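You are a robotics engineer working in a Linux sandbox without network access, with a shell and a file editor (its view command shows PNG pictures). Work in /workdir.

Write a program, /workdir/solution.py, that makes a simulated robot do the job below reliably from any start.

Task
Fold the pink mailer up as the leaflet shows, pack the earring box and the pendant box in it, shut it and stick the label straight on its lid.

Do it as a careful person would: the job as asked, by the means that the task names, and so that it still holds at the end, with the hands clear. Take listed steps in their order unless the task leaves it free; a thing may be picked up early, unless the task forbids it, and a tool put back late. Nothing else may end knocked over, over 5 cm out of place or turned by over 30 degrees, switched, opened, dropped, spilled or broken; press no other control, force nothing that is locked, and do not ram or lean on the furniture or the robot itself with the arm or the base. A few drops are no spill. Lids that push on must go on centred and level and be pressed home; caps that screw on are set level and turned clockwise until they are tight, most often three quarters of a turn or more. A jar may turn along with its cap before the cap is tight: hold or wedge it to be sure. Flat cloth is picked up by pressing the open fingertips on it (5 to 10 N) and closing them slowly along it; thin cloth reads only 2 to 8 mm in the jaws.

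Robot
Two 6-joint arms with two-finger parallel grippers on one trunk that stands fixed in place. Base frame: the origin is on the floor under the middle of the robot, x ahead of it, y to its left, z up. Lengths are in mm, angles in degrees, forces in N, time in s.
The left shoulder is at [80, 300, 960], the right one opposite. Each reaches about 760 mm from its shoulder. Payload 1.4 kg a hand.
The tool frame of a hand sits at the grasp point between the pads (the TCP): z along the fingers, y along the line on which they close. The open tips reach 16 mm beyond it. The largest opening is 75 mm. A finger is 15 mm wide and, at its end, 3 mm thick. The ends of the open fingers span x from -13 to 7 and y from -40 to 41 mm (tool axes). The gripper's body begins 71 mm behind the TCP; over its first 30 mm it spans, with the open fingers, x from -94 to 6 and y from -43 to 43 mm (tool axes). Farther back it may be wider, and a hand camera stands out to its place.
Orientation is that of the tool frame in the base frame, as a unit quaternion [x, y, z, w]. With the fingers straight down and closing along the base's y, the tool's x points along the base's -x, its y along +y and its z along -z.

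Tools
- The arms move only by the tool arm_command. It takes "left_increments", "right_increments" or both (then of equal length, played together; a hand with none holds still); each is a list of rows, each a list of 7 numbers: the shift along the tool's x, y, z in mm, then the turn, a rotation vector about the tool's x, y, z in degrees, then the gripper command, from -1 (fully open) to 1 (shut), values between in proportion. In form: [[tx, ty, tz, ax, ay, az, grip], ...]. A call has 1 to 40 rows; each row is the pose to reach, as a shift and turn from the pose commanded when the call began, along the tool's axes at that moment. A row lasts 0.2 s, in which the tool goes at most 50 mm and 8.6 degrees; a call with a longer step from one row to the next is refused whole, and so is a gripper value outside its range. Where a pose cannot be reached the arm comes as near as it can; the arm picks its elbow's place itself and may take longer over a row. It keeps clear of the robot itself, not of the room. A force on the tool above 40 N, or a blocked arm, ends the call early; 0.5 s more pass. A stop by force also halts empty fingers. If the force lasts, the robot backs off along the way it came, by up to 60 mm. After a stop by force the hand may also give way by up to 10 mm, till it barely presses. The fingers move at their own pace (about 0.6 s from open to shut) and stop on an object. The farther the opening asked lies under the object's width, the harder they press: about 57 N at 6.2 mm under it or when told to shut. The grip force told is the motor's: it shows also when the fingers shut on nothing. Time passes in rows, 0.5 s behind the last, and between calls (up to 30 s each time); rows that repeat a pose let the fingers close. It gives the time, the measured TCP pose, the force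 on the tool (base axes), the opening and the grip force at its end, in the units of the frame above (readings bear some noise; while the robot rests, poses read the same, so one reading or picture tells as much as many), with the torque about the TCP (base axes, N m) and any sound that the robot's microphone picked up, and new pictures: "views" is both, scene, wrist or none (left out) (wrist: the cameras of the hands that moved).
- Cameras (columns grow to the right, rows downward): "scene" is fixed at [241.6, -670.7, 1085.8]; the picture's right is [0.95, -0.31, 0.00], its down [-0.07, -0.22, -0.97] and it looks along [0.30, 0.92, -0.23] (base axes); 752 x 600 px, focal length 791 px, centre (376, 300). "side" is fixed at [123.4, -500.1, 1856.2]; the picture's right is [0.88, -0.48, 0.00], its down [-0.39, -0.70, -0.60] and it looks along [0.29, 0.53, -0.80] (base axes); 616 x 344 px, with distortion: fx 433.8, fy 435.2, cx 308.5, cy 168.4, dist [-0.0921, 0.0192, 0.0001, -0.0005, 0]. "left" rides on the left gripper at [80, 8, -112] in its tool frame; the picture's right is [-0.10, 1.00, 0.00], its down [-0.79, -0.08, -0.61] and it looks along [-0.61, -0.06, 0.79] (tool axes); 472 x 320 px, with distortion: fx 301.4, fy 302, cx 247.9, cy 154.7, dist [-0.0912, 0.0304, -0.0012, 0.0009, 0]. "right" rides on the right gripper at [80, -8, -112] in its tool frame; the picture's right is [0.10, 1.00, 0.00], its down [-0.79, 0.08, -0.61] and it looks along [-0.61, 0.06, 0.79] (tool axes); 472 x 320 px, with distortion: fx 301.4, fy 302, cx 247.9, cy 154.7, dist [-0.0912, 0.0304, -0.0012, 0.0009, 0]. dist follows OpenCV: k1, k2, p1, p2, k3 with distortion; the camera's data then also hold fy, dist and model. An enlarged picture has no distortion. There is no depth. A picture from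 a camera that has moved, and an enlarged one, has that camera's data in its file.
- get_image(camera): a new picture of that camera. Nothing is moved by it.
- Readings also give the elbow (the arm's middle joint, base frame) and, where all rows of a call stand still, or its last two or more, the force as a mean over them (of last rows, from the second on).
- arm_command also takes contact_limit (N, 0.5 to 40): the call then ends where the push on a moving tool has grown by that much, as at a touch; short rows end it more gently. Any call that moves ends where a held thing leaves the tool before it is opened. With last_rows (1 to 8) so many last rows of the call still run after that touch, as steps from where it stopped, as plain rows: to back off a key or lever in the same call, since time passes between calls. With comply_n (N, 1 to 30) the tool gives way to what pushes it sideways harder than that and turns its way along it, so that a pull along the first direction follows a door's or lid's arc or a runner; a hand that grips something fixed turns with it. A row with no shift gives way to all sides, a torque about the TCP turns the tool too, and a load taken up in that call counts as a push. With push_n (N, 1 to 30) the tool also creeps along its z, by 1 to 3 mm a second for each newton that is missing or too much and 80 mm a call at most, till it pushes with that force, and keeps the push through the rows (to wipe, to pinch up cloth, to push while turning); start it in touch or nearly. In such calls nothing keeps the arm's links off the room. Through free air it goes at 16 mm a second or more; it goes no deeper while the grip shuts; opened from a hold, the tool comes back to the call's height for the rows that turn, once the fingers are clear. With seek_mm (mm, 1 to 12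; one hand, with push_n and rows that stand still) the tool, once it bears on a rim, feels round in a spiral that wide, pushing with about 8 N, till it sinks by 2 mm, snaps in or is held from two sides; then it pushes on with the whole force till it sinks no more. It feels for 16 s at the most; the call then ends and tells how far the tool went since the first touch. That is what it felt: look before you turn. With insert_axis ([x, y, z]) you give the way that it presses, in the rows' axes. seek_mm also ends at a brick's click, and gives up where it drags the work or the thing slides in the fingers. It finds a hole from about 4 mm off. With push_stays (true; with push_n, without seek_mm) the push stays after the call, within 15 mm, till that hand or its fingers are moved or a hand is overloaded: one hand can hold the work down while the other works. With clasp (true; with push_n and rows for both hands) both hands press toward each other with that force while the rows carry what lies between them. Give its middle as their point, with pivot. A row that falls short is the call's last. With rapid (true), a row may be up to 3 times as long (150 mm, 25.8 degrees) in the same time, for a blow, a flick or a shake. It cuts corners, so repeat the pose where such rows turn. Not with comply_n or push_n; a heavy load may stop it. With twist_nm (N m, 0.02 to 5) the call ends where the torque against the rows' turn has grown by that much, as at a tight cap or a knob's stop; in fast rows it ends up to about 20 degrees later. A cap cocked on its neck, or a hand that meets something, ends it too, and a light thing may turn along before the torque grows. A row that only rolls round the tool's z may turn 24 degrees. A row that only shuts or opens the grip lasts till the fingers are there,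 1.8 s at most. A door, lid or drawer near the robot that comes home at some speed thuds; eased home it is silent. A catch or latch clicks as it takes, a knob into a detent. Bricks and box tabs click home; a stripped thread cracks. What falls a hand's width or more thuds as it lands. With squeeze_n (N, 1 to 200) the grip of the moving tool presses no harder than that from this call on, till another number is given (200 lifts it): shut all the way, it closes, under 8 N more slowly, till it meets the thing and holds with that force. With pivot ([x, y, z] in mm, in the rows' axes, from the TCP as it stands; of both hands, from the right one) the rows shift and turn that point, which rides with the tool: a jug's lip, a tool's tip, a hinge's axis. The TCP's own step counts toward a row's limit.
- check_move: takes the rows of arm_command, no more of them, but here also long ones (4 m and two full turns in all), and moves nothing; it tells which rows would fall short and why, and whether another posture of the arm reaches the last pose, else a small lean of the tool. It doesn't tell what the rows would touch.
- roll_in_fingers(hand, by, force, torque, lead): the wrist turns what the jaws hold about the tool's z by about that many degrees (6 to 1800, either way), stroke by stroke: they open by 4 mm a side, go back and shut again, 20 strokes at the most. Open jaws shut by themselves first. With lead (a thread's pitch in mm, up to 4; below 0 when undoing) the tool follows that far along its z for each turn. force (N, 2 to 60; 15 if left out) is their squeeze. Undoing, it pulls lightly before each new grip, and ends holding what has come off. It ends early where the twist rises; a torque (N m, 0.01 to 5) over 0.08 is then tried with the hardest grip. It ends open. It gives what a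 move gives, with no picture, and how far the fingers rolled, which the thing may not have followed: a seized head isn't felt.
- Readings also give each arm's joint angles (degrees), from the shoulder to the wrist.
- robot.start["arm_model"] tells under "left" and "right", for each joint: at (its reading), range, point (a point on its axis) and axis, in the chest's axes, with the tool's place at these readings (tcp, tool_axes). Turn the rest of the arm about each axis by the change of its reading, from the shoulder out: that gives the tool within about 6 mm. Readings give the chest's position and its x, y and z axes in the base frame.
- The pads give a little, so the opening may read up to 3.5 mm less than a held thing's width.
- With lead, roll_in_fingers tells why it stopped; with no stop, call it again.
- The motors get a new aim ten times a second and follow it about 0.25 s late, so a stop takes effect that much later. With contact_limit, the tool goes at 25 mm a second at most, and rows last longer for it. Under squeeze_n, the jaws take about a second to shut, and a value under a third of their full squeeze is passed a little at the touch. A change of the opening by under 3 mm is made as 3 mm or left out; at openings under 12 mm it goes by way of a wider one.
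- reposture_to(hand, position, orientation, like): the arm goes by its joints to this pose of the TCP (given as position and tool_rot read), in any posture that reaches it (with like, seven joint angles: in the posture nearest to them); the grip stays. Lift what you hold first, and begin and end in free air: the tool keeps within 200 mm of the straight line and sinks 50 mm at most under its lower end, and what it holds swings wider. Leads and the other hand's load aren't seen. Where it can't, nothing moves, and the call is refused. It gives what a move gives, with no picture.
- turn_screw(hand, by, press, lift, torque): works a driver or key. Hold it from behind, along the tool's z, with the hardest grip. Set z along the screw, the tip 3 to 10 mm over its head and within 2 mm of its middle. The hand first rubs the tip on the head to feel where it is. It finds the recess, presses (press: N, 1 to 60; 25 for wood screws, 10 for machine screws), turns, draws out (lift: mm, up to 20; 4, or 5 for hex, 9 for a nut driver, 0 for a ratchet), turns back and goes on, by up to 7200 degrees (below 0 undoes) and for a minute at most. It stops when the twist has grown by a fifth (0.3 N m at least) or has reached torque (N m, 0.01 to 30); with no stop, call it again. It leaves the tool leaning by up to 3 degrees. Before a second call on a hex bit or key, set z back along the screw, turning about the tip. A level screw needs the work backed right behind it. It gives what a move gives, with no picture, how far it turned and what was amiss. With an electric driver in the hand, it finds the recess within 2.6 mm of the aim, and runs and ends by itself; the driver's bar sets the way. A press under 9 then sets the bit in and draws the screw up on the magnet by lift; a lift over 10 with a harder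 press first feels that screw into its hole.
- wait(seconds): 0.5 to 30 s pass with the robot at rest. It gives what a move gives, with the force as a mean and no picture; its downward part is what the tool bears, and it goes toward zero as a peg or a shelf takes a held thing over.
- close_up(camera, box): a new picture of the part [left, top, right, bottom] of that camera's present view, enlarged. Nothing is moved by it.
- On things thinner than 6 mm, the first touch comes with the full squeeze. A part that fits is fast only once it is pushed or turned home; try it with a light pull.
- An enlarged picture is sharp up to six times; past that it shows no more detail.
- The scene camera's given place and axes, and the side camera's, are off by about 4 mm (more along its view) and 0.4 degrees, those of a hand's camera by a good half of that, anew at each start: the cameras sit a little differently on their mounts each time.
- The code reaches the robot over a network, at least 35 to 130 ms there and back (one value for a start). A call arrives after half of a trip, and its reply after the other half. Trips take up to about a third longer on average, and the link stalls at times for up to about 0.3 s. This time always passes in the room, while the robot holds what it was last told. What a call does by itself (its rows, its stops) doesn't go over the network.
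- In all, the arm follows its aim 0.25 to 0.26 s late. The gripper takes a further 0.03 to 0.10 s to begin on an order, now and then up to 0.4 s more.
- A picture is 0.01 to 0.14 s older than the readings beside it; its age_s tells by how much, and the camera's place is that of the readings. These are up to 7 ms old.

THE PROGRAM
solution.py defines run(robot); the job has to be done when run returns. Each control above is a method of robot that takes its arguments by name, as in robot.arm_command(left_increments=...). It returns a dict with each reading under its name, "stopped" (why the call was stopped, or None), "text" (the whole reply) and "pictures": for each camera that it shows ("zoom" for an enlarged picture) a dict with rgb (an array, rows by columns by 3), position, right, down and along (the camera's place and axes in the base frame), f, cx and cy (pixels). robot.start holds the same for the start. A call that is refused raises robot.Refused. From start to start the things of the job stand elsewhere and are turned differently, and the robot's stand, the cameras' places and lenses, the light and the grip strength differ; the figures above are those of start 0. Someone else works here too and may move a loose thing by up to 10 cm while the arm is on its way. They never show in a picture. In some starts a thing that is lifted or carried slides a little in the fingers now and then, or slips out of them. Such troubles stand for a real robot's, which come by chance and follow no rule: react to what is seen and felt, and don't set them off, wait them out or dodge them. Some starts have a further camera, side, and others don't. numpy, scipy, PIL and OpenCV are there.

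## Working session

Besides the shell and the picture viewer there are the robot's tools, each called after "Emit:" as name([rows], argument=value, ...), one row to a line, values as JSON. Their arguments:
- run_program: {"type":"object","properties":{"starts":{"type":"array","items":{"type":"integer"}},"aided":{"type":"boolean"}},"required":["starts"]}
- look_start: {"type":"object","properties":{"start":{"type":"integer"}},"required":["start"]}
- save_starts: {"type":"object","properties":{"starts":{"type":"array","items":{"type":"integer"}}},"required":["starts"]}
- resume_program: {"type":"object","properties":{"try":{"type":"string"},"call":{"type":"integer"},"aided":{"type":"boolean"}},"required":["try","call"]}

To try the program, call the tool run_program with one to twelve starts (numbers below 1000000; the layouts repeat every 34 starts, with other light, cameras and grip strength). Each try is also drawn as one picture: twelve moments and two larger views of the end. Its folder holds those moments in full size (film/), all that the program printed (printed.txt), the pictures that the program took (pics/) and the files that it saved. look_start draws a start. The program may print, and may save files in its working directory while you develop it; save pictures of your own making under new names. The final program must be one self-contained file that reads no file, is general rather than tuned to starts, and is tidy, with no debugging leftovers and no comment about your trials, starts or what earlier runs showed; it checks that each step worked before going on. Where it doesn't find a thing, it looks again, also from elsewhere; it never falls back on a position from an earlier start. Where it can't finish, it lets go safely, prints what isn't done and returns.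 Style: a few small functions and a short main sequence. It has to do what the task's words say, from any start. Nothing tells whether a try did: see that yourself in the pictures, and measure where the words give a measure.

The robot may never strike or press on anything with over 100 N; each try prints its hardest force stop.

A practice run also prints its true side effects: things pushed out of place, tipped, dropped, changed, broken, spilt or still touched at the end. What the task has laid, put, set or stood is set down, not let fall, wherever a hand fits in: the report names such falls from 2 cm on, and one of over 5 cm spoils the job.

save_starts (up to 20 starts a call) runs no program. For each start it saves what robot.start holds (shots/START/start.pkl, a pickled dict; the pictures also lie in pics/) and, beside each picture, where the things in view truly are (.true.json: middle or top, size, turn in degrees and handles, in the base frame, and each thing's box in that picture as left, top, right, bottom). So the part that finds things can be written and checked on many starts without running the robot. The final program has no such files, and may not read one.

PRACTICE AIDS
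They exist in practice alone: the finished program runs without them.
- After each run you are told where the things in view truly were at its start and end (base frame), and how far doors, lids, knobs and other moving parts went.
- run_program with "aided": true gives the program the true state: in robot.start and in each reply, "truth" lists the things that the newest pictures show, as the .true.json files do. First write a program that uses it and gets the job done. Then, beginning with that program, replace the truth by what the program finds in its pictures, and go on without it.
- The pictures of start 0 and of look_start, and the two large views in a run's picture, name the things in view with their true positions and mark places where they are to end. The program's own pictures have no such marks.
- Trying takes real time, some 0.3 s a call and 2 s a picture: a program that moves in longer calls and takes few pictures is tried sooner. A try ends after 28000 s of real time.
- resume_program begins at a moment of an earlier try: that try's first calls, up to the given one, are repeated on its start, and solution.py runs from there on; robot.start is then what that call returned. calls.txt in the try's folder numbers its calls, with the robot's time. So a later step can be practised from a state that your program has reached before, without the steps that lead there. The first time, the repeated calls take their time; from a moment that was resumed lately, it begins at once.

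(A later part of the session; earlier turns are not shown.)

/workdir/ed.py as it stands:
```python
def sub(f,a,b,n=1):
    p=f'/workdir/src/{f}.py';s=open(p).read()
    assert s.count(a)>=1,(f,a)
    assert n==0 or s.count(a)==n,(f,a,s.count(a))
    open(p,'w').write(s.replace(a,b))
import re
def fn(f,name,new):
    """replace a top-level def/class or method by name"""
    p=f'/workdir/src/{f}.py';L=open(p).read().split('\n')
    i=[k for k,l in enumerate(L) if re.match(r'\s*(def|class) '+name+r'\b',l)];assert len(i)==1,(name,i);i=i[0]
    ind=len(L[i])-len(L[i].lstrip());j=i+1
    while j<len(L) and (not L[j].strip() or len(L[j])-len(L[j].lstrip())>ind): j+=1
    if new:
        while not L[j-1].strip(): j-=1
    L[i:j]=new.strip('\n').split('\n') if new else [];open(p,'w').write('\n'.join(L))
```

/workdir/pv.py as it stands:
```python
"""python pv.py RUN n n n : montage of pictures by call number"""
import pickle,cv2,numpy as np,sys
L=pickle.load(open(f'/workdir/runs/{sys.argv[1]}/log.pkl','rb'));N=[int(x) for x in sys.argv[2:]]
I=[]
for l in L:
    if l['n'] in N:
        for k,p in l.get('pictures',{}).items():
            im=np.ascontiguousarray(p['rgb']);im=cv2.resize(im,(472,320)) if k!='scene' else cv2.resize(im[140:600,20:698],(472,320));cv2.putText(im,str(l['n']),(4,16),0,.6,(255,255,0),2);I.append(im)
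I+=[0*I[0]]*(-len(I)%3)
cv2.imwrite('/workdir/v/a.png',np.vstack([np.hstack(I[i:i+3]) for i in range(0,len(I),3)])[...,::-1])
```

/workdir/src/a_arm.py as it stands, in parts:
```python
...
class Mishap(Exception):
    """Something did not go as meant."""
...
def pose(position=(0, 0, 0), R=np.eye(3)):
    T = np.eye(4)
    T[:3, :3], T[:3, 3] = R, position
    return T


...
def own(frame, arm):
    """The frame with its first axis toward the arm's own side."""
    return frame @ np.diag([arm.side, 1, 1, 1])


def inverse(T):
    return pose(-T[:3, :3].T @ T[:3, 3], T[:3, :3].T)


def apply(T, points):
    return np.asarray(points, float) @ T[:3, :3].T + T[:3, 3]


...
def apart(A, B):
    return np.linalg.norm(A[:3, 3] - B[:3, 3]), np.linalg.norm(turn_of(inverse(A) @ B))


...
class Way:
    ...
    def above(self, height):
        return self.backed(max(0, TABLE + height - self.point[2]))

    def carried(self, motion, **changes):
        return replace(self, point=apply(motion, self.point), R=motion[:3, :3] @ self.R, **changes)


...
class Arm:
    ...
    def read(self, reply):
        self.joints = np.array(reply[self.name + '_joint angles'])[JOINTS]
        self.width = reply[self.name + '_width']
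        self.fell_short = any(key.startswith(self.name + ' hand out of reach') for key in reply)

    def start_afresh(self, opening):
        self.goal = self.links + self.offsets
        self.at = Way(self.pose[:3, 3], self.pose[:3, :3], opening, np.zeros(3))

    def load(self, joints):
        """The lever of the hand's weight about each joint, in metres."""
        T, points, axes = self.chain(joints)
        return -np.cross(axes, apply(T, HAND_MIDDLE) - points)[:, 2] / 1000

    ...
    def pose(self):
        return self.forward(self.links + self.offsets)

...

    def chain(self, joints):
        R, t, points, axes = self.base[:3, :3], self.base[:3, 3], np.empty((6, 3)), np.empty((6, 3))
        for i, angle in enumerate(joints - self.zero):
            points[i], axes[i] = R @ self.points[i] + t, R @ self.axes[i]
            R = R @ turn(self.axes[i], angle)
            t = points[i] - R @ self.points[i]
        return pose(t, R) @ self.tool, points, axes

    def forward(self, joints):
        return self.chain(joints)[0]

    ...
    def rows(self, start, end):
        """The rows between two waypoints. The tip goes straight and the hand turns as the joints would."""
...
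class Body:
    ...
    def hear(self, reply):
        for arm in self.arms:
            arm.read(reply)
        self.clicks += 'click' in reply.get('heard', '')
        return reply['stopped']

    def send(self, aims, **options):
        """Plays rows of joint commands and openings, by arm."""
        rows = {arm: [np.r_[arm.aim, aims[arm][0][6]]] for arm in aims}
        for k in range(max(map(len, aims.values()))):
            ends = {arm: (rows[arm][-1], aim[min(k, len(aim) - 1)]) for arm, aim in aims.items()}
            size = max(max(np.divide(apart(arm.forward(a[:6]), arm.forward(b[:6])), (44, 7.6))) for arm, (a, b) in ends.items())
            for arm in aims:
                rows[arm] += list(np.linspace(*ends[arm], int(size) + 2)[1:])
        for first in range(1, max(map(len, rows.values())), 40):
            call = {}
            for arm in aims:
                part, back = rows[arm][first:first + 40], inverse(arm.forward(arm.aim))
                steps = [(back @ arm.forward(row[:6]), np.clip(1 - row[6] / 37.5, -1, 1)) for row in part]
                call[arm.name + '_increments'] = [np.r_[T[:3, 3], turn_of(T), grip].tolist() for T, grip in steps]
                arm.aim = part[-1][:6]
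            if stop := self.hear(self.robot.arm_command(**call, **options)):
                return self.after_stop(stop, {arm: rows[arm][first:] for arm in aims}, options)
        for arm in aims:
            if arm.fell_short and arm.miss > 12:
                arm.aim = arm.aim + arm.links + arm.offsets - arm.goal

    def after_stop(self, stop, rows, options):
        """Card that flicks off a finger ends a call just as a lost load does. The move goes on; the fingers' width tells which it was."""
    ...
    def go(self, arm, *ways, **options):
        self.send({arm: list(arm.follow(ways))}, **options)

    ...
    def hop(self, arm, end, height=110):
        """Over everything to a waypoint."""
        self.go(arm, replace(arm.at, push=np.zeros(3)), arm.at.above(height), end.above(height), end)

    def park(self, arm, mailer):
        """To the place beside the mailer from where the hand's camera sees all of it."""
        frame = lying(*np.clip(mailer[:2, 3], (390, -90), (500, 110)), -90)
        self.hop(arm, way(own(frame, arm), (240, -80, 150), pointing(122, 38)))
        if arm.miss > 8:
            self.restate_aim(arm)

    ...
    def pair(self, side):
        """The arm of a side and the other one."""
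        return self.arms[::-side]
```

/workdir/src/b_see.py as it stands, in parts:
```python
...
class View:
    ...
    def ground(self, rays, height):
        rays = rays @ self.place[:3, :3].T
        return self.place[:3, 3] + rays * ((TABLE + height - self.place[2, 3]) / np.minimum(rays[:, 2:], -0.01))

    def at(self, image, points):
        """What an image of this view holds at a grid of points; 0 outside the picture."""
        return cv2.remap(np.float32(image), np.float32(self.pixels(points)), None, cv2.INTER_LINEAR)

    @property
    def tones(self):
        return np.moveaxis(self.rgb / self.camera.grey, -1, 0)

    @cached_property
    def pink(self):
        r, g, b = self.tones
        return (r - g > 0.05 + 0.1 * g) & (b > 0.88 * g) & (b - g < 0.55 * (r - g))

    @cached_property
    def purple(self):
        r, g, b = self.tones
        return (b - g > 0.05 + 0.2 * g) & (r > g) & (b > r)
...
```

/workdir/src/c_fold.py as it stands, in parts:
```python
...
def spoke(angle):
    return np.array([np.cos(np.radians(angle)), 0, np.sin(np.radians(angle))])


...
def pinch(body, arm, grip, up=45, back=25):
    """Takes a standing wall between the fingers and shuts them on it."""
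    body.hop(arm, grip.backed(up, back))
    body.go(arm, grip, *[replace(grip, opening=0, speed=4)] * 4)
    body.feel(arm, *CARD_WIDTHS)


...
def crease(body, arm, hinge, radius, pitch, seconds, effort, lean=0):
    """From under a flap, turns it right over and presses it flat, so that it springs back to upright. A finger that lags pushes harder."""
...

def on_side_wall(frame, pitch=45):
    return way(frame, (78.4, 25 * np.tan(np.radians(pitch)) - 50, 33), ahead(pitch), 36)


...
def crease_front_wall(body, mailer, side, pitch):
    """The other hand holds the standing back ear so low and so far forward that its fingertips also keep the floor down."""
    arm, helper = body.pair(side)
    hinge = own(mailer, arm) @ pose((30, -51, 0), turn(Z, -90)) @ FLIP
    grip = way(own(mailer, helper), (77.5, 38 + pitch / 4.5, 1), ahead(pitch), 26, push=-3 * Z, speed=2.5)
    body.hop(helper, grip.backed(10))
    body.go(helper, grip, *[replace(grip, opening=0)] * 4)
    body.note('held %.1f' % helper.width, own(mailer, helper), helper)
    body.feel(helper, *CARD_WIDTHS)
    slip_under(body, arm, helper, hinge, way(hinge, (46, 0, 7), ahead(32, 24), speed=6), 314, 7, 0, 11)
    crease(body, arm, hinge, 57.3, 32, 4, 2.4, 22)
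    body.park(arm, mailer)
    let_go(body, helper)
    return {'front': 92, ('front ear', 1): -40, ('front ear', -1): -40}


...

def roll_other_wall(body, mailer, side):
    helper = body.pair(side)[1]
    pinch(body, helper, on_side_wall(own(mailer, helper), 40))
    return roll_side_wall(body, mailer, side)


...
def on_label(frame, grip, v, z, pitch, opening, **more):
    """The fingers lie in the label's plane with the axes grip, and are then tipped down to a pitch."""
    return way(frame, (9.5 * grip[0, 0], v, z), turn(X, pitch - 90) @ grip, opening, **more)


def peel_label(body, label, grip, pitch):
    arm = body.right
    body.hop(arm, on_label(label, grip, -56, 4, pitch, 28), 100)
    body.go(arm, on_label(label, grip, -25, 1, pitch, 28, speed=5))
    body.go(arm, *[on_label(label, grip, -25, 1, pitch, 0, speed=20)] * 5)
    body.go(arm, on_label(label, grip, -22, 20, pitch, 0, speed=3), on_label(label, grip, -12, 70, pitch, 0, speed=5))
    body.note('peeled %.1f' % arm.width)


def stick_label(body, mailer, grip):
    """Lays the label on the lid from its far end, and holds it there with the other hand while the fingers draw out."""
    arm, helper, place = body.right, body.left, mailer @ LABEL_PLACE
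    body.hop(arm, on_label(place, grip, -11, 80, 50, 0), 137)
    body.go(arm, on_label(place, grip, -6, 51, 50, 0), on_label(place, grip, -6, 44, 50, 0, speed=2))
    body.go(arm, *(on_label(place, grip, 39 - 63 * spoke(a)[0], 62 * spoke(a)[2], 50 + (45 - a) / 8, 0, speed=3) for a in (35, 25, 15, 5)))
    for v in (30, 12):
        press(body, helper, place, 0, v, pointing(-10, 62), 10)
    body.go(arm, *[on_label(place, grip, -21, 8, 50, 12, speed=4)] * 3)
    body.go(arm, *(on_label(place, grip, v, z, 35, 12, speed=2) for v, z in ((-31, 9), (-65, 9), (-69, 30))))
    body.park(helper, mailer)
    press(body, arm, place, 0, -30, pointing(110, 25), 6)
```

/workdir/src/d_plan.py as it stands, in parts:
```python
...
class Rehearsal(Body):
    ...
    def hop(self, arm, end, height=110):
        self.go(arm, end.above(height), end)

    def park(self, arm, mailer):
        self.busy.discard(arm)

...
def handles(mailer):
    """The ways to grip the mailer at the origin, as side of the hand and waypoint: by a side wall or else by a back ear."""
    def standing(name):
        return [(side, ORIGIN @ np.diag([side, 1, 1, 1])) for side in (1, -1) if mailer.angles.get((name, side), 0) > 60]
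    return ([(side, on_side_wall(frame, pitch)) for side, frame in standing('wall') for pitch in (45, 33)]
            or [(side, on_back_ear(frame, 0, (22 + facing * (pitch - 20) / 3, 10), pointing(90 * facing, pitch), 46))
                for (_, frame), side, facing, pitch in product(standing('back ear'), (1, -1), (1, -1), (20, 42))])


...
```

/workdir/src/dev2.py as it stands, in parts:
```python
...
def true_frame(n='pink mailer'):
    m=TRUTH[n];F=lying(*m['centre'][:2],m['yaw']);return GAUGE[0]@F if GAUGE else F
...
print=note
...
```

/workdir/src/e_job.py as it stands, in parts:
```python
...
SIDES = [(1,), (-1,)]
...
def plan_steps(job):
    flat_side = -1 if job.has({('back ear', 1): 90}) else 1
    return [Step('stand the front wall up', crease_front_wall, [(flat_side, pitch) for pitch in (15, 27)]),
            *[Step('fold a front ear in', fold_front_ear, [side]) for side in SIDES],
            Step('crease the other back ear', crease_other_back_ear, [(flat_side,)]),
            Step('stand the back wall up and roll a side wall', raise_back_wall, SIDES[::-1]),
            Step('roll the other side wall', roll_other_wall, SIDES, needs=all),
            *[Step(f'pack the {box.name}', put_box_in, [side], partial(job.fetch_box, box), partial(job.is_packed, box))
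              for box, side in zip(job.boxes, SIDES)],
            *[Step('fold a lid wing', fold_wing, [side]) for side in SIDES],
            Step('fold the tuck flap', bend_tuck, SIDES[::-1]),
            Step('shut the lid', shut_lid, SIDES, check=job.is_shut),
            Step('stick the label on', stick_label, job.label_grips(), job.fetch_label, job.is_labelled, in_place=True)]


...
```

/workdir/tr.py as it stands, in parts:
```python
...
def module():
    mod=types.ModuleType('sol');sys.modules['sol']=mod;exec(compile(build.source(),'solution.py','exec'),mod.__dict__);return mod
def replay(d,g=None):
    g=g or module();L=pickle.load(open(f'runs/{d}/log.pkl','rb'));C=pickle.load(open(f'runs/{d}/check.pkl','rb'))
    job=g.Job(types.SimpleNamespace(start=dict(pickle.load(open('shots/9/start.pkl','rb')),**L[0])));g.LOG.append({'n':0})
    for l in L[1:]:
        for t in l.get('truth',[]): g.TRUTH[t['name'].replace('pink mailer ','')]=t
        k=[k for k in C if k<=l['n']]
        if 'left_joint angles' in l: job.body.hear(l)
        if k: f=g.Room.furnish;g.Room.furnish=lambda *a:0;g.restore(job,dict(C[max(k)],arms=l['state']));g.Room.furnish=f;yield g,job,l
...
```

```bash
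cd /workdir && python - <<'EOF'
from ed import *
sub('a_arm','''                return self.after_stop(stop, {arm: rows[arm][first:] for arm in aims}, options)
''','''                return self.after_stop(stop, {arm: rows[arm][first:] for arm in aims}, options)
            if any(arm.fell_short and arm.slack > 30 + 70 * arm.at.push.any() for arm in aims):
                self.break_off(aims, 'the arm cannot get there')
''')
sub('a_arm','''        for arm in self.arms:
            arm.trend = np.zeros(6)
            arm.start_afresh(arm.at.opening)
        raise Mishap(stop)
''','''        self.break_off(self.arms, stop)

    def break_off(self, arms, why):
        for arm in arms:
            arm.aim, arm.trend = arm.joints, np.zeros(6)
            arm.start_afresh(arm.at.opening)
        raise Mishap(why)
''')
sub('a_arm','''    def chain(self, joints):''','''    @property
    def slack(self):
        return apart(self.forward(self.aim), self.forward(self.joints))[0]

    def chain(self, joints):''')
sub('a_arm','if arm.miss > 8:','if arm.miss > 6:')
sub('d_plan','''        self.go(arm, end.above(height), end)

    def park(self, arm, mailer):
''','''        self.go(arm, *[arm.at.above(height)] * (arm in self.busy), end.above(height), end)

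    def park(self, arm, mailer):
        self.go(arm, arm.at.above(110))
''')
sub('d_plan','for pitch in (45, 33)]','for pitch in (45, 30, 10)]')
sub('c_fold','''    crease(body, arm, hinge, 57.3, 32, 4, 2.4, 22)
''','''    crease(body, arm, hinge, 57.3, 32, 4, 2.4, 22)
    body.go(arm, arm.at.carried(pose(-50 * hinge[:3, 1] + 25 * Z), speed=None))
''')
sub('c_fold','''def roll_other_wall(body, mailer, side):
    helper = body.pair(side)[1]
    pinch(body, helper, on_side_wall(own(mailer, helper), 40))''','''def roll_other_wall(body, mailer, side, pitch):
    helper = body.pair(side)[1]
    pinch(body, helper, on_side_wall(own(mailer, helper), pitch))''')
sub('c_fold','def on_side_wall(frame, pitch=45):','def on_side_wall(frame, pitch):')
sub('e_job',"roll_other_wall, SIDES, needs=all)","roll_other_wall, list(product((1, -1), (40, 25, 10))), needs=all)")
sub('c_fold','''    body.go(arm, on_label(label, grip, -25, 1, pitch, 28, speed=5))
    body.go(arm, *[on_label(label, grip, -25, 1, pitch, 0, speed=20)] * 5)
    body.go(arm, on_label(label, grip, -22, 20, pitch, 0, speed=3), on_label(label, grip, -12, 70, pitch, 0, speed=5))''',
'''    body.go(arm, on_label(label, grip, -28, 2, pitch, 28, speed=5))
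    body.go(arm, *[on_label(label, grip, -28, 2, pitch, 0, speed=20)] * 5)
    body.go(arm, on_label(label, grip, -25, 20, pitch, 0, speed=3), on_label(label, grip, -14, 72, pitch, 0, speed=5))''')
sub('c_fold','''    body.hop(arm, on_label(place, grip, -11, 80, 50, 0), 137)
    body.go(arm, on_label(place, grip, -6, 51, 50, 0), on_label(place, grip, -6, 44, 50, 0, speed=2))
    body.go(arm, *(on_label(place, grip, 39 - 63 * spoke(a)[0], 62 * spoke(a)[2], 50 + (45 - a) / 8, 0, speed=3) for a in (35, 25, 15, 5)))''',
'''    body.hop(arm, on_label(place, grip, -13, 82, 50, 0), 139)
    body.go(arm, on_label(place, grip, -8, 53, 50, 0), on_label(place, grip, -8, 46, 50, 0, speed=2))
    body.go(arm, *(on_label(place, grip, 39 - 66 * spoke(a)[0], 65 * spoke(a)[2], 50 + (45 - a) / 8, 0, speed=3) for a in (35, 25, 15, 5)))''')
sub('c_fold','on_label(place, grip, -21, 8, 50, 12, speed=4)','on_label(place, grip, -24, 8, 50, 12, speed=4)')
sub('c_fold','((-31, 9), (-65, 9), (-69, 30))','((-33, 9), (-65, 9), (-69, 30))')
EOF
grep -h " label \[" runs/099*/notes.txt runs/100*/notes.txt | cut -c1-60; cat src/b_see.py
```

```text
373 label [1.  1.9 0. ] z798.0  
372 label [1.6 4.6 0. ] z798.0  
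375 label [ 2.8  3.7 -0. ] z798.0  
456 label [1.9 2.3 1. ] z798.0  
365 label [ 0.8 -0.5 -0. ] z798.0  
352 label [-1.4  0.7  1. ] z798.0  
354 label [ 4.3 21.6  2. ] z799.0  
390 label [ 0.3 -2.1  1. ] z798.0  
390 label [ 7.9 -2.1 -1. ] z799.0  
437 label [ 3.6  5.2 -0. ] z798.0  
423 label [-0.9  1.6 -0. ] z798.0  
370 label [0.9 2.7 0. ] z798.0  
376 label [-0.2  2.7 -0. ] z798.0  
365 label [2.8 3.2 0. ] z798.0  
387 label [-0.2  2.  -0. ] z799.0  
373 label [1.6 3.2 0. ] z798.0  
375 label [-0.4  5.9 -1. ] z798.0  
414 label [ 2.   1.6 -0. ] z798.0  
366 label [-0.2  1.1  0. ] z798.0  


def mirrored(half):
    return half + [(-u, v) for u, v in reversed(half)]


def cut_blank():
    """The panels by name: the panel each hangs on, the direction and distance of its crease, and its corners when flat."""
    panels = {'floor': (None, Y, 0, mirrored([(80.8, -51), (80.8, 51)])),
              'front': ('floor', -Y, 51, mirrored([(78.4, -108.3), (78.4, -51)])),
              'back': ('floor', Y, 51, mirrored([(78.4, 51), (78.4, 109.4)])),
              'lid': ('back', Y, 109.4, mirrored([(72.5, 109.4), (72.5, 209)])),
              'tuck': ('lid', Y, 209, mirrored([(68.8, 209), (68.8, 246), (62, 258), (50, 263)]))}
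    ear = [(78.4, 51), (121, 51), (125.5, 57), (125.5, 92), (100, 107), (78.4, 108)]
    for side in (1, -1):
        for name, parent, corners in (
                ('wall', 'floor', [(80.8, -51.8), (138.8, -51.8), (138.8, 51.8), (80.8, 51.8)]),
                ('rim', ('wall', side), [(138.8, -49), (143.6, -49), (143.6, 49), (138.8, 49)]),
                ('lining', ('rim', side), [(143.6, -48.8), (200.3, -46), (200.3, 46), (143.6, 48.8)]),
                ('front ear', 'front', [(u, -v) for u, v in ear]),
                ('back ear', 'back', ear),
                ('wing', 'lid', [(72.5, 110), (90, 115.8), (108, 133.3), (122.6, 154.3), (122.6, 187.5), (72.5, 205)])):
            panels[name, side] = parent, side * X, corners[0][0], [(side * u, v) for u, v in corners]
    return panels


PANELS = cut_blank()


def folded(angles):
    """The panels' corners in the mailer's frame, with its creases at these angles. A wall's rim and lining turn as far as the wall."""
    frames, faces = {None: pose(0.75 * Z)}, []
    angles = {**angles, **{(name, side): angles.get(('wall', side), 0) for name in ('rim', 'lining') for side in (1, -1)}}
    for name, (parent, out, distance, corners) in PANELS.items():
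        frames[name] = frames[parent] @ pose(distance * out, turn(np.cross(out, Z), angles.get(name, 0))) @ pose(-distance * out)
        faces.append(apply(frames[name], np.c_[(corners + corners[-1:] * 4)[:8], np.zeros(8)]))
    return np.array(faces)


def cuboid(width, length, height):
    square = np.array([(1, -1, 0), (1, 1, 0), (-1, 1, 0), (-1, -1, 0)]) * (width / 2, length / 2, 0)
    sides = [[a, b, b + height * Z, a + height * Z] for a, b in zip(square, np.roll(square, 1, 0))]
    return np.array([square + height * Z] + sides * (height > 0))


def rim_points(faces, count):
    return np.linspace(faces, np.roll(faces, 1, 1), count, endpoint=False).reshape(-1, 3)


def outside(polygons, points):
    """How far points lie outside the nearest of some convex polygons."""
    corners = polygons[..., 0] + 1j * polygons[..., 1]
    edges = np.roll(corners, 1, 1) - corners
    offsets = ((points[..., 0] + 1j * points[..., 1])[..., None, None] - corners) * np.exp(-1j * np.angle(edges))
    beyond = offsets.imag * np.copysign(abs(edges), (corners.conj() * edges).imag.sum(1, keepdims=True)) < 0
    return (abs(offsets - offsets.real.clip(0, abs(edges))).min(-1) * np.where(beyond.any(-1), 1, -1)).min(-1)


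def signed_distance(mask):
    return np.where(mask, 0.5 - ndimage.distance_transform_edt(mask), ndimage.distance_transform_edt(~mask) - 0.5)


def sample(image, pixels):
    return ndimage.map_coordinates(image, np.moveaxis(pixels, -1, 0)[::-1], order=1, mode='nearest', output=float)


def painted(shape, polygons):
    image = np.zeros(shape, np.uint8)
    for polygon in polygons:
        cv2.fillConvexPoly(image, cv2.convexHull(np.int32(np.clip(polygon, -9000, 9000) * 16)), 1, shift=4)
    return image > 0


BLANK_MAP = ndimage.gaussian_filter(signed_distance(painted((1600, 1600), [2 * f[:, :2] + 800 for f in folded({})])), 1) / 2


def off_blank(frame, points):
    """How far points lie outside the flat blank."""
    return sample(BLANK_MAP, 2 * apply(inverse(frame), points)[..., :2] + 800)


def grown(mask, pixels):
    return cv2.dilate(np.uint8(mask), cv2.getStructuringElement(cv2.MORPH_ELLIPSE, (2 * pixels + 1,) * 2)) > 0


def patches(mask):
    return [contour[:, 0] for contour in cv2.findContours(np.uint8(mask), cv2.RETR_EXTERNAL, cv2.CHAIN_APPROX_NONE)[0]]


def filled(mask):
    """The mask without holes, and without the notches that print leaves in a convex patch."""
    return ndimage.binary_fill_holes(mask) | painted(mask.shape, [
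        patch for patch in patches(mask) if cv2.contourArea(patch) > 0.85 * cv2.contourArea(cv2.convexHull(patch))])


def border(mask, least):
    """The pixels round the patches of a mask that have at least this area, moved out to its very edge."""
    pixels = np.vstack([np.zeros((0, 2), int)] + [patch for patch in patches(mask) if cv2.contourArea(patch) > least])
    pixels = pixels[((pixels > 1) & (pixels < np.subtract(mask.shape[::-1], 2))).all(1)]
    inward = np.stack([cv2.Sobel(np.float32(mask), -1, *axis, ksize=5)[pixels[:, 1], pixels[:, 0]] for axis in ((1, 0), (0, 1))], -1)
    return pixels - 0.15 * unit(inward + 1e-6)


def thinned(points, most):
    return points[np.linspace(0, len(points) - 1, min(most, len(points)), dtype=int)]


@dataclass(eq=False)
class Camera:
    """A camera: the arm that it rides on, how far it is off its given place, how it shows the table and where the gripper."""
    name: str
    arm: Arm = None
    error: np.ndarray = field(default_factory=lambda: np.zeros(6))
    grey: np.ndarray = None
    gripper: np.ndarray = None


class View:
    """One picture and the geometry of its camera."""

    def __init__(self, camera, picture):
        self.camera = camera
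        self.rgb = cv2.GaussianBlur(np.float32(picture['rgb']), (0, 0), 0.8)
        self.shape = self.rgb.shape[:2]
        self.lens = np.array([[picture['f'], 0, picture['cx']], [0, picture.get('fy', picture['f']), picture['cy']], [0, 0, 1]])
        self.distortion = np.array(picture.get('dist', np.zeros(5)), float)
        self.given = pose(picture['position'], Rotation.from_matrix(np.transpose([picture[k] for k in ('right', 'down', 'along')])).as_matrix())
        if arm := camera.arm:
            self.links, self.given = arm.links, inverse(arm.forward(arm.joints)) @ arm.base @ self.given
        self.locate()

    def locate(self):
        self.place = self.given @ nudge(self.camera.error)
        if arm := self.camera.arm:
            self.place = arm.forward(self.links + arm.offsets) @ self.place

    def pixels(self, points):
        x, y, z = np.moveaxis(apply(inverse(self.place), points), -1, 0)
        x, y = x / np.maximum(z, 5), y / np.maximum(z, 5)
        k1, k2, p1, p2, _ = self.distortion
        r = np.minimum(x * x + y * y, 1.5)
        stretch = 1 + k1 * r + k2 * r * r + 2 * p1 * np.clip(y, -1, 1) + 2 * p2 * np.clip(x, -1, 1)
        return np.stack([x * stretch + p2 * r, y * stretch + p1 * r], -1) * self.lens.diagonal()[:2] + self.lens[:2, 2]

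    def rays(self, pixels):
        return np.c_[cv2.undistortPoints(pixels[:, None].astype(float), self.lens, self.distortion)[:, 0], np.ones(len(pixels))]

    def ground(self, rays, height):
        rays = rays @ self.place[:3, :3].T
        return self.place[:3, 3] + rays * ((TABLE + height - self.place[2, 3]) / np.minimum(rays[:, 2:], -0.01))

    def at(self, image, points):
        """What an image of this view holds at a grid of points; 0 outside the picture."""
        return cv2.remap(np.float32(image), np.float32(self.pixels(points)), None, cv2.INTER_LINEAR)

    @property
    def tones(self):
        return np.moveaxis(self.rgb / self.camera.grey, -1, 0)

    @cached_property
    def pink(self):
        r, g, b = self.tones
        return (r - g > 0.05 + 0.1 * g) & (b > 0.88 * g) & (b - g < 0.55 * (r - g))

    @cached_property
    def purple(self):
        r, g, b = self.tones
        return (b - g > 0.05 + 0.2 * g) & (r > g) & (b > r)

    @cached_property
    def dark(self):
        return (self.tones.max(0) < 0.55) & ~self.pink & ~self.purple

    @cached_property
    def lightness(self):
        """How light each pixel is against its wider surroundings."""
        light = self.rgb.min(-1)
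        return light / cv2.medianBlur(np.uint8(np.where(self.dark, np.median(light[~self.dark]), light)), 151).clip(1)

    @cached_property
    def white(self):
        return self.lightness > 1.15

    @cached_property
    def black(self):
        black = self.dark & (self.lightness < 0.5) & ~self.camera.gripper
        return black & ndimage.binary_opening(ndimage.binary_fill_holes(black), iterations=2)

    @cached_property
    def plain(self):
        smooth = cv2.GaussianBlur(np.log(self.rgb + 10), (0, 0), 1)
        return (cv2.morphologyEx(smooth, cv2.MORPH_GRADIENT, np.ones((5, 5))).max(-1) < 0.12) & ~self.dark


CELL = 5
GRID = np.stack(np.meshgrid(np.arange(0, 950, CELL), np.arange(-650, 650, CELL), TABLE, indexing='ij'), -1)[:, :, 0]


def learn_camera(camera, views):
    views = [view for view in views if view.camera is camera]
    colours = np.vstack([view.at(view.rgb, GRID[80:125, 60:210]).reshape(-1, 3) for view in views])
    colours = colours[np.ptp(colours, axis=1) < 0.17 * colours.max(1)]
    camera.grey = np.median(colours[colours[:, 1] > 0.65 * np.percentile(colours[:, 1], 85)], axis=0)
    camera.gripper = grown(np.mean([view.dark for view in views], axis=0) > 0.75, 5) & bool(camera.arm)


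def share(views, colour, height=0):
    """For each cell at this height over the table, the share of the hands' views in which it has a colour."""
    points, views = GRID + height * Z, [view for view in views if view.camera.arm]
    weights = [view.at(~view.camera.gripper, points) * (unit(view.place[:3, 3] - points)[..., 2] - 0.25).clip(0) for view in views]
    return sum(weight * view.at(getattr(view, colour), points) for view, weight in zip(views, weights)) / (sum(weights) + 0.02)


class Sighting:
    """The outline of a thing's colour in one view, within reach of where its faces are thought to be."""

    def __init__(self, view, colour, faces, reach):
        self.view = view
        self.scale = np.linalg.norm(faces[0, 0] - view.place[:3, 3]) / view.lens[0, 0]
        mask = ndimage.binary_fill_holes(view.pink) if colour == 'pink' else filled(getattr(view, colour))
        hidden = view.camera.gripper | (view.purple & ~mask)
        if colour == 'pink':
            hidden |= ndimage.binary_opening(view.dark, iterations=2)
        hidden[[0, -1]] = hidden[:, [0, -1]] = True
        self.distances = signed_distance(mask | grown(hidden, 3)).clip(0)
        pixels = border(mask, 400 / self.scale ** 2)
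        near = outside(view.pixels(faces), pixels) * self.scale < reach
        self.pixels = thinned(pixels[near & (sample(grown(hidden, 5), pixels) == 0)], 200)

    def misses(self, faces):
        return self.scale * np.r_[outside(self.view.pixels(faces), self.pixels), sample(self.distances, self.view.pixels(rim_points(faces, 3)))]


@dataclass(eq=False)
class Thing:
    """A box of a size or, with no size, the mailer with its creases at angles."""
    name: str
    colour: str
    size: tuple = None
    height: float = 0
    frame: np.ndarray = None
    angles: dict = field(default_factory=dict)
    seen: dict = field(default_factory=dict)

    def shape(self, angles=()):
        return cuboid(*self.size) if self.size else folded({**self.angles, **dict(angles)})

    @property
    def faces(self):
        return apply(self.frame, self.shape())

    def spot(self, views):
        """Finds the thing roughly, as a patch of its colour and outline anywhere on the table."""
        shape = self.shape()
        reach = int(abs(shape).max() / CELL) + 10
        points = CELL * (np.indices((2 * reach + 1,) * 2).transpose(1, 2, 0) - reach)
        off = outside(shape[:1] if self.size else shape, points)
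        flower = (np.linalg.norm(points, axis=-1) < 9) & (self.colour == 'black')
        pattern = np.float32((2.0 * (off < 1) - (off < 18) - 4 * flower) / (off < 1).sum())
        evidence, yaws = np.float32(share(views, self.colour, self.height + shape[0, 0, 2])), range(0, 360, 6)
        scores = np.array([cv2.filter2D(evidence, -1, ndimage.rotate(pattern, yaw, reshape=False, order=1)) for yaw in yaws])
        k, i, j = np.unravel_index(scores.argmax(), scores.shape)
        note(f'spot {self.name} {scores.max():.2f}')
        if scores.max() < 0.25:
            raise Mishap(f'the {self.name} is not in sight')
        self.frame = lying(*GRID[i, j, :2], yaws[k], self.height)

    def search(self, views):
        """Finds the thing roughly within a hand's width of where it was."""
        sightings, shape = [Sighting(view, self.colour, self.faces, 130) for view in views], self.shape()
        shifts = range(-110, 111, 20)
        self.frame = min((self.frame @ nudge((x, y, 0, 0, 0, yaw)) for x, y, yaw in product(shifts, shifts, range(-30, 31, 15))),
                         key=lambda frame: sum(abs(s.misses(apply(frame, shape))).clip(0, 30).sum() for s in sightings))

    def fit(self, views, folds=()):
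        """Fits place and creases to the outlines, if it can. The creases in folds may have gone to those angles."""
        folds = dict(folds)
        creases = list({**self.angles, **folds})
        spread = np.array([10, 10, 5] + [25 if crease in folds else 5 for crease in creases])

        def faces(x):
            return apply(lying(*x[:3], self.height), self.shape(zip(creases, x[3:])))

        def misses(x):
            now = faces(x)
            return [sighting.misses(now) for sighting in sightings]

        def refine(guess):
            change = 0.0 * spread
            for scale in (6, 1.5):
                result = least_squares(lambda d: np.r_[softened(np.concatenate(misses(guess + d * spread)), scale), 2 * d],
                                       change, max_nfev=15, ftol=1e-4)
                change = result.x
            return result.cost + abs(guess - after).max() / 3, list(guess + change * spread)
        before, after = (np.r_[place_of(self.frame), [{**self.angles, **new}.get(crease, 0) for crease in creases]] for new in ({}, folds))
        guesses = np.linspace(after, before, 3 if folds else 1)
        sightings = [Sighting(view, self.colour, np.vstack([faces(guess) for guess in guesses]), 10 if self.size else 25) for view in views]
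        x = min(map(refine, guesses))[1]
        found = sum(len(sighting.pixels) for sighting in sightings) > 100 + 3 * np.sum(abs(np.concatenate(misses(x))) > 4.5)
        note(f'fit {self.name[:4]} {sum(len(sighting.pixels) for sighting in sightings)} {np.sum(abs(np.concatenate(misses(x))) > 4.5)}')
        if found:
            self.frame, self.seen = lying(*x[:3], self.height), dict(zip(creases, x[3:]))
            self.angles.update({crease: angle if angle and self.seen[crease] / angle > 0.75 else self.seen[crease] for crease, angle in folds.items()})
        return found

    def follow(self, views, folds=()):
        if self.fit(views, folds):
            return True
        self.search(views)
        return self.fit(views, folds)


def calibrate(views, blank):
    """Fits the joints' offsets, the cameras' errors and the blank's place to the blank's outline in all views.

    Gives that place and the share of the outline that it explains."""
    edges, blank_spot = {}, pose(blank[:3, 3])
    for view in views:
        pixels = border(view.pink, 1500)
        pixels = pixels[sample(grown(~grown(~view.dark & ~view.purple, 2), 7), pixels) == 0]
        if len(pixels) > 50:
            edges[view] = view.rays(thinned(pixels, 130))
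    cameras = list(dict.fromkeys(view.camera for view in views))
    arms = [camera.arm for camera in cameras if camera.arm]
    spread = np.array([(0.7, 0.7, 0.7, 4, 2, 4), (14, 7, 4, 0.3, 1, 0)] * len(arms)
                      + [np.multiply((3, 3, 6, 0.4, 0.4, 0.4), 0.55 if camera.arm else 1) for camera in cameras])

    def misses(x):
        rows = iter(x[3:].reshape(-1, 6) * spread)
        for arm in arms:
            arm.offsets, arm.base = next(rows), blank_spot @ nudge(next(rows)) @ inverse(blank_spot)
        for camera in cameras:
            camera.error = next(rows)
        for view in views:
            view.locate()
        return off_blank(lying(*x[:3]), np.vstack([view.ground(rays, 1.2) for view, rays in edges.items()]))
    x = np.r_[place_of(blank), np.zeros(spread.size)]
    first = abs(misses(x)) < 60
    for scale in (12, 4, 1):
        near = abs(misses(x)) < 4 * scale
        x = least_squares(lambda x: np.r_[softened(misses(x)[near], scale), 2.5 * scale ** 0.5 * x[3:]], x, max_nfev=25, ftol=1e-5).x
    note(f'calibrated {np.mean(abs(misses(x)[first]) < 2.5):.2f}')
    return lying(*x[:3]), np.mean(abs(misses(x)[first]) < 2.5)


def softened(misses, scale):
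    """Misses whose squares grow ever more slowly beyond scale."""
    return np.sign(misses) * scale * np.sqrt(np.log1p((misses / scale) ** 2))
```

```bash
cd /workdir && grep -l "4.3 21.6" runs/099*/notes.txt runs/100*/notes.txt; d=$(grep -l "4.3 21.6" runs/099*/notes.txt runs/100*/notes.txt | cut -d/ -f2); python tr.py $d 332 340 label | cut -c1-150; python tr.py $d 338 354 | cut -c1-150; python pv.py $d 333 334 335 336 337 338 339 340 350 351 352 353 354
```

```text
runs/099_start27/notes.txt
332 get  
333 arm r[ 85.4 -11.  142.9] want[ 84. -11. 142.] w0.0 g45.9 f[ 1. -6. -1.]  
334 get  
335 arm r[  7.6 -53.8  64.9] want[  8. -53.  66.] w28.9 g0.0 f[-0.  1.  3.]  
336 arm r[  8.3 -20.9  63.1] want[  8. -22.  63.] w28.9 g0.1 f[ 3. -3.  1.]  
337 arm r[  9.7 -23.1  70.8] want[ 10. -31.  63.] w1.2 g1.3 f[ 2. -2.  3.]  
338 arm r[  8.4 -16.1 134.4] want[  9. -18. 132.] w0.8 g0.2 f[ 0. -1. -3.]  
339 get  
340 arm r[  8.4 -20.6 135.6] want[  7. -19. 138.] w0.8 g0.0 f[ 4. -2.  1.]  
338 arm r[285.1 150.8 134.4] want[285. 149. 132.] w0.8 g0.2 f[-0. -1. -3.]  
339 get  
340 arm r[ 34.6 -11.4 135.6] want[ 34. -10. 138.] w0.8 g0.0 f[ 4. -2.  1.]  
341 arm r[ 33.9  -4.6 101.2] want[ 34.  -5. 102.] w0.8 g0.1 f[-1. -0.  3.]  
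342 arm r[ 33.4 -23.5  62.1] want[ 34. -22.  63.] w0.8 g0.0 f[0. 2. 3.]  
343 arm l[25.1 30.2 69.7] want[24. 31. 70.] w0.0 g43.6 f[-0.  0.  2.]  
344 arm l[25.7 28.2 57.5] want[24. 30. 59.] w0.0 g43.7 f[-0.  0. 13.]  
345 arm l[24.2 10.7 69.9] want[24. 12. 70.] w0.0 g43.5 f[-1. -1.  2.]  
346 arm l[25.6 12.2 57.1] want[24. 12. 59.] w0.0 g43.6 f[-1.  1. 11.]  
347 arm r[ 32.9 -18.1  70.1] want[ 34. -21.  66.] w11.7 g0.2 f[ 1. -1. -2.]  
348 arm r[ 32.2 -68.4  87.8] want[ 34. -69.  88.] w11.7 g0.0 f[ 1. -0. -3.]  
349 arm l[-246.1  -41.7  151.1] want[-246.  -42.  150.] w0.0 g43.4 f[0. 3. 1.]  
350 arm r[ 25.  -28.8  70.1] want[ 24. -30.  70.] w0.0 g46.7 f[0. 0. 2.]  
351 arm r[ 27.1 -28.   57.4] want[ 24. -30.  59.] w0.0 g45.9 f[-1.  1. 10.]  
352 arm r[102.8  13.5 138. ] want[102.  11. 138.] w0.0 g45.7 f[ 2. -5. -0.]  
353 get  
354 arm r[ 229.9 -107.4  152.1] want[ 229. -109.  150.] w0.0 g45.4 f[-2.  3.  1.]  
```

View /workdir/v/a.png

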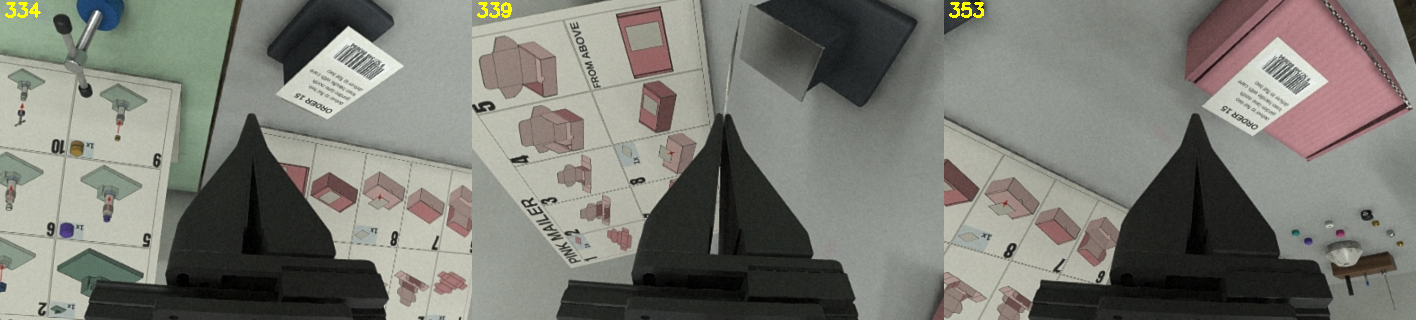

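```bash
cd /workdir && cat > pl.py <<'EOF'
"""label pinch table"""
import sys,glob,re,numpy as np,tr
g0=tr.module()
for d in sorted(sum([glob.glob(f'runs/{a}*') for a in sys.argv[1:]],[])):
    try: N=open(d+'/notes.txt').read()
    except OSError: continue
    for m in re.finditer(r'(\d+) peeled',N):
        n=int(m[1]);o=[];g0.TRUTH.clear()
        for g,job,l in tr.replay(d[5:],g0):
            if n-2<=l['n']<=n:
                F=g.inverse(g.true_frame('label'));a=job.body.right
                o.append(f"{g.apply(F,g.apply(a.pose,(6.5,0,16))).round(1)} w{a.width} g{l['right_grip_force']:.0f} f{(F[:3,:3]@l['right_wrist_force']).round(0)}")
                if l['n']==n-2: o.append('pitch %.0f'%np.degrees(np.arccos(-a.pose[2,2])))
            if l['n']>n: break
        print(d[5:],*o[:3],o[3].split(' w')[1][:8],re.findall(r'label (\[.*?\])',N)[-1:])
EOF
python pl.py 099 100
```

```text
099_start12 [  9.9 -28.3  62.3] w28.9 g0 f[-0. -4.  2.] pitch 47 [ 10.3 -29.1  61.4] w8.4 g11 f[ 1. -8.  6.] 0.3 g36  ['[1.  1.9 0. ]']
099_start14 [  9.3 -26.3  65.6] w28.3 g0 f[ 2. -3.  2.] pitch 47 [ 11.6 -29.9  61.6] w8.0 g7 f[ 3. -6.  3.] 0.2 g52  ['[1.6 4.6 0. ]']
099_start18 [ 10.7 -25.8  62.9] w28.1 g0 f[-0. -3.  3.] pitch 47 [  9.7 -27.3  73.3] w0.3 g34 f[ 0. -2.  1.] 0.3 g34  ['[ 2.8  3.7 -0. ]']
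099_start22 [ 10.1 -24.2  63.2] w26.0 g0 f[ 3. -5.  1.] pitch 47 [ 10.5 -27.   73. ] w0.4 g26 f[ 2. -2.  3.] 0.4 g26  ['[1.9 2.3 1. ]']
099_start25 [  9.4 -25.7  61.7] w26.0 g0 f[ 2. -2.  3.] pitch 47 [  8.9 -26.2  71.3] w0.3 g44 f[ 0. -3.  4.] 0.3 g43  ['[ 0.8 -0.5 -0. ]']
099_start26 [ 10.  -22.6  64.5] w28.1 g0 f[-0. -3.  3.] pitch 47 [ 10.9 -25.1  72.9] w0.2 g50 f[ 0. -2.  2.] 0.2 g51  ['[-1.4  0.7  1. ]']
099_start27 [  8.3 -20.9  63.1] w28.9 g0 f[ 3. -3.  1.] pitch 47 [  9.7 -23.1  70.8] w1.2 g1 f[ 2. -2.  3.] 0.8 g0 f ['[ 4.3 21.6  2. ]']
099_start30 [ 10.5 -22.5  62.8] w26.8 g0 f[ 2. -2.  2.] pitch 38 [ 10.1 -20.6  69.9] w0.4 g33 f[ 1. -0.  5.] 0.4 g33  ['[ 0.3 -2.1  1. ]']
099_start31 [  4.7 -24.6  68.4] w7.2 g0 f[-0. -2.  0.] pitch 48 [  4.4 -23.6  69.8] w0.4 g50 f[ 2. -3.  2.] 0.4 g50  ['[ 7.9 -2.1 -1. ]']
099_start32 [ 10.5 -23.9  63.7] w26.0 g0 f[ 2. -4.  2.] pitch 47 [ 10.4 -27.4  61.5] w8.0 g6 f[ 2. -8.  6.] 0.4 g29  ['[ 3.6  5.2 -0. ]']
099_start33 [ -7.5 -25.3  63.4] w27.1 g0 f[-3. -3.  1.] pitch 37 [ -6.6 -25.7  72.4] w0.2 g34 f[-2. -3.  6.] 0.2 g34  ['[-0.9  1.6 -0. ]']
100_start35 [  7.7 -22.8  64.5] w26.0 g0 f[ 2. -4.  1.] pitch 47 [  7.4 -25.7  72. ] w0.2 g50 f[-0. -2.  4.] 0.2 g50  ['[0.9 2.7 0. ]']
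100_start37 [ 10.3 -22.8  65.2] w27.6 g0 f[ 1. -4.  1.] pitch 36 [  9.  -24.4  74.4] w0.2 g52 f[-1. -2.  3.] 0.2 g51  ['[-0.2  2.7 -0. ]']
100_start39 [  9.6 -24.7  62.3] w28.9 g0 f[ 1. -4.  2.] pitch 47 [  9.7 -26.5  71.9] w0.4 g52 f[ 1. -1.  4.] 0.4 g52  ['[2.8 3.2 0. ]']
100_start42 [  7.1 -27.1  63.3] w29.1 g0 f[ 1. -1.  3.] pitch 36 [  6.9 -28.8  74. ] w0.3 g51 f[ 2. -3.  8.] 0.3 g51  ['[-0.2  2.  -0. ]']
100_start44 [  9.1 -26.   62.4] w27.1 g0 f[-1. -3.  1.] pitch 47 [  9.  -26.8  71.7] w0.2 g52 f[-0. -2.  3.] 0.2 g52  ['[1.6 3.2 0. ]']
100_start56 [ 12.3 -28.1  64.2] w26.0 g0 f[ 3. -5.  1.] pitch 47 [ 14.  -30.5  71.3] w0.3 g50 f[ 1. -3.  3.] 0.3 g50  ['[-0.4  5.9 -1. ]']
100_start58 [ -9.  -25.1  64.3] w28.9 g0 f[-3. -2.  1.] pitch 36 [ -6.8 -28.3  74. ] w0.3 g52 f[-2. -5.  6.] 0.3 g52  ['[ 2.   1.6 -0. ]']
100_start62 [-10.  -23.8  63.6] w26.2 g0 f[-2. -3.  2.] pitch 36 [ -8.5 -26.5  74. ] w0.4 g56 f[-1. -5.  6.] 0.4 g56  ['[-0.2  1.1  0. ]']
```

```bash
cd /workdir && python - <<'EOF'
from ed import *
sub('c_fold','''    body.go(arm, on_label(label, grip, -28, 2, pitch, 28, speed=5))
    body.go(arm, *[on_label(label, grip, -28, 2, pitch, 0, speed=20)] * 5)
    body.go(arm, on_label(label, grip, -25, 20, pitch, 0, speed=3), on_label(label, grip, -14, 72, pitch, 0, speed=5))''',
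'''    body.go(arm, on_label(label, grip, -25, 1, pitch, 28, speed=5), on_label(label, grip, -24, 6, pitch, 28, speed=3))
    body.go(arm, *[on_label(label, grip, -24, 10, pitch, 0, speed=20)] * 5)
    body.go(arm, on_label(label, grip, -22, 20, pitch, 0, speed=3), on_label(label, grip, -12, 70, pitch, 0, speed=5))''')
sub('c_fold','''def peel_label(body, label, grip, pitch):
''','''def peel_label(body, label, grip, pitch):
    """The fingers rise as they shut, since they bend the label's free end up."""
''')
sub('c_fold','''    body.hop(arm, on_label(place, grip, -13, 82, 50, 0), 139)
    body.go(arm, on_label(place, grip, -8, 53, 50, 0), on_label(place, grip, -8, 46, 50, 0, speed=2))
    body.go(arm, *(on_label(place, grip, 39 - 66 * spoke(a)[0], 65 * spoke(a)[2], 50 + (45 - a) / 8, 0, speed=3) for a in (35, 25, 15, 5)))''',
'''    body.hop(arm, on_label(place, grip, -11, 80, 50, 0), 137)
    body.go(arm, on_label(place, grip, -6, 51, 50, 0), on_label(place, grip, -6, 44, 50, 0, speed=2))
    body.go(arm, *(on_label(place, grip, 39 - 63 * spoke(a)[0], 62 * spoke(a)[2], 50 + (45 - a) / 8, 0, speed=3) for a in (35, 25, 15, 5)))''')
sub('c_fold','on_label(place, grip, -24, 8, 50, 12, speed=4)','on_label(place, grip, -21, 8, 50, 12, speed=4)')
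sub('c_fold','((-33, 9), (-65, 9), (-69, 30))','((-31, 9), (-65, 9), (-69, 30))')
import pickle
for d in ('47','38','40','45'): print(d,{k:v['step'] for k,v in pickle.load(open(f'runs/100_start{d}/check.pkl','rb')).items()})
EOF
sed -n '/^def peel_label/,$p' src/c_fold.py; grep -n "break_off\|slack" src/a_arm.py
(python dry2.py 100_start38 100_start40 > v/d1.txt 2>&1 &  python dry2.py 100_start45 100_start47 > v/d2.txt 2>&1; wait); cat v/d1.txt v/d2.txt | cut -c1-150
```

```text
47 {47: -1, 80: 0, 114: 1, 141: 2, 155: 3, 176: 4, 206: 5, 228: 6, 246: 7, 265: 8, 280: 9, 295: 10, 313: 11, 336: 12}
38 {47: -1, 102: 0}
40 {47: -1, 88: 0, 123: 1, 137: 2, 151: 3, 172: 4, 219: 5}
45 {47: -1, 88: 0, 123: 1, 151: 2, 165: 3, 186: 4, 216: 5}
def peel_label(body, label, grip, pitch):
    """The fingers rise as they shut, since they bend the label's free end up."""
    arm = body.right
    body.hop(arm, on_label(label, grip, -56, 4, pitch, 28), 100)
    body.go(arm, on_label(label, grip, -25, 1, pitch, 28, speed=5), on_label(label, grip, -24, 6, pitch, 28, speed=3))
    body.go(arm, *[on_label(label, grip, -24, 10, pitch, 0, speed=20)] * 5)
    body.go(arm, on_label(label, grip, -22, 20, pitch, 0, speed=3), on_label(label, grip, -12, 70, pitch, 0, speed=5))
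    body.note('peeled %.1f' % arm.width)


def stick_label(body, mailer, grip):
    """Lays the label on the lid from its far end, and holds it there with the other hand while the fingers draw out."""
    arm, helper, place = body.right, body.left, mailer @ LABEL_PLACE
    body.hop(arm, on_label(place, grip, -11, 80, 50, 0), 137)
    body.go(arm, on_label(place, grip, -6, 51, 50, 0), on_label(place, grip, -6, 44, 50, 0, speed=2))
    body.go(arm, *(on_label(place, grip, 39 - 63 * spoke(a)[0], 62 * spoke(a)[2], 50 + (45 - a) / 8, 0, speed=3) for a in (35, 25, 15, 5)))
    for v in (30, 12):
        press(body, helper, place, 0, v, pointing(-10, 62), 10)
    body.go(arm, *[on_label(place, grip, -21, 8, 50, 12, speed=4)] * 3)
    body.go(arm, *(on_label(place, grip, v, z, 35, 12, speed=2) for v, z in ((-31, 9), (-65, 9), (-69, 30))))
    body.park(helper, mailer)
    press(body, arm, place, 0, -30, pointing(110, 25), 6)
178:    def slack(self):
275:            if any(arm.fell_short and arm.slack > 30 + 70 * arm.at.push.any() for arm in aims):
276:                self.break_off(aims, 'the arm cannot get there')
289:        self.break_off(self.arms, stop)
291:    def break_off(self, arms, why):
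0 go  
0 aside earring box here 0.47 grasp 0.00 best 0.04 [395 340 -30]  
0 aside pendant box here 25.54 grasp 0.00 best 0.12 [635 300 -50]  
0 crease a back ear 0.00 [-1, 22, 1, 1, 25, 36, 42]  
2 room here 0.57 best 0.00 of 1000  
2 slide left [ 446.   54. -115.] [416.   9. -90.]  
3 DONE  
100_start38 edge 340.0 37s
TIGHT l:make_room/slide/pinch card 6
TIGHT l:make_room/slide/let_go card 6
TIGHT r:raise_back_wall table 9
TIGHT r:fetch_label/peel_label obst -8
0 go  
0 aside pendant box here 0.70 grasp 0.00 best 0.16 [ 270  320 -150]  
0 aside earring box here 1.81 grasp 0.00 best 0.09 [530 300 -70]  
0 crease a back ear 0.00 [-1, 22, 1, 1, 25, 36, 42]  
1 room here 34.31 best 0.00 of 1000  
1 slide left [ 310.  -16. -110.] [385.  59. -65.]  
3 room here 12.34 best 0.00 of 1000  
3 slide right [385.  59. -65.] [355.  -1. -90.]  
3 room here 0.64 best 0.00 of 1000  
3 slide right [355.  -1. -90.] [370. -46. -80.]  
3 DONE  
100_start40 edge 195.0 41s
TIGHT l:clear_table/put_aside/set_box_down obst 2
TIGHT r:make_room/slide/pinch/hop card -9
TIGHT r:make_room/slide/pinch card -9
TIGHT r:make_room/slide/let_go card -8
TIGHT r:make_room/slide/park/hop card -7
TIGHT r:raise_back_wall table 9
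TIGHT l:roll_other_wall/pinch card -0
TIGHT l:roll_other_wall/roll_side_wall/slip_under card -0
TIGHT l:roll_other_wall/roll_side_wall card -0
TIGHT l:roll_other_wall/roll_side_wall/let_go card -0
TIGHT r:fetch_label/peel_label obst -8
0 go  
0 aside pendant box here 2.33 grasp 0.00 best 0.16 [530 340 -70]  
0 aside earring box here 1.75 grasp 0.00 best 0.08 [270 460 -30]  
0 crease a back ear 0.00 [-1, 22, 1, 1, 25, 36, 42]  
1 room here 27.56 best 0.00 of 1000  
1 slide left [ 322.  168. -108.] [397.  93. -53.]  
2 room here 2.88 best 0.00 of 1000  
2 slide right [397.  93. -53.] [352.  33. -88.]  
3 DONE  
100_start45 edge 195.0 38s
TIGHT r:make_room/slide/pinch card 6
TIGHT r:make_room/slide/let_go card 6
TIGHT r:raise_back_wall table 9
TIGHT l:roll_other_wall/pinch card 0
TIGHT l:roll_other_wall/roll_side_wall/slip_under card 0
TIGHT l:roll_other_wall/roll_side_wall card 0
TIGHT l:roll_other_wall/roll_side_wall/let_go card 0
TIGHT r:fetch_label/peel_label obst -8
0 go  
0 aside pendant box here 0.45 grasp 0.00 best 0.02 [ 610  260 -150]  
0 crease a back ear 0.00 [-1, 22, 1, 1, 25, 36, 42]  
1 room here 1.14 best 0.00 of 1000  
1 slide left [ 386.  -23. -111.] [401.  52. -91.]  
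3 room here 0.29 best 0.00 of 1000  
3 slide left [401.  52. -91.] [371.  67. -91.]  
3 DONE  
100_start47 edge 235.0 40s
TIGHT l:clear_table/put_aside/pick/pick_box obst 2
TIGHT r:raise_back_wall table 9
TIGHT l:roll_other_wall/pinch obst 3
TIGHT l:fetch_box/pick/pick_box obst 2
TIGHT r:fetch_label/peel_label obst -5
```

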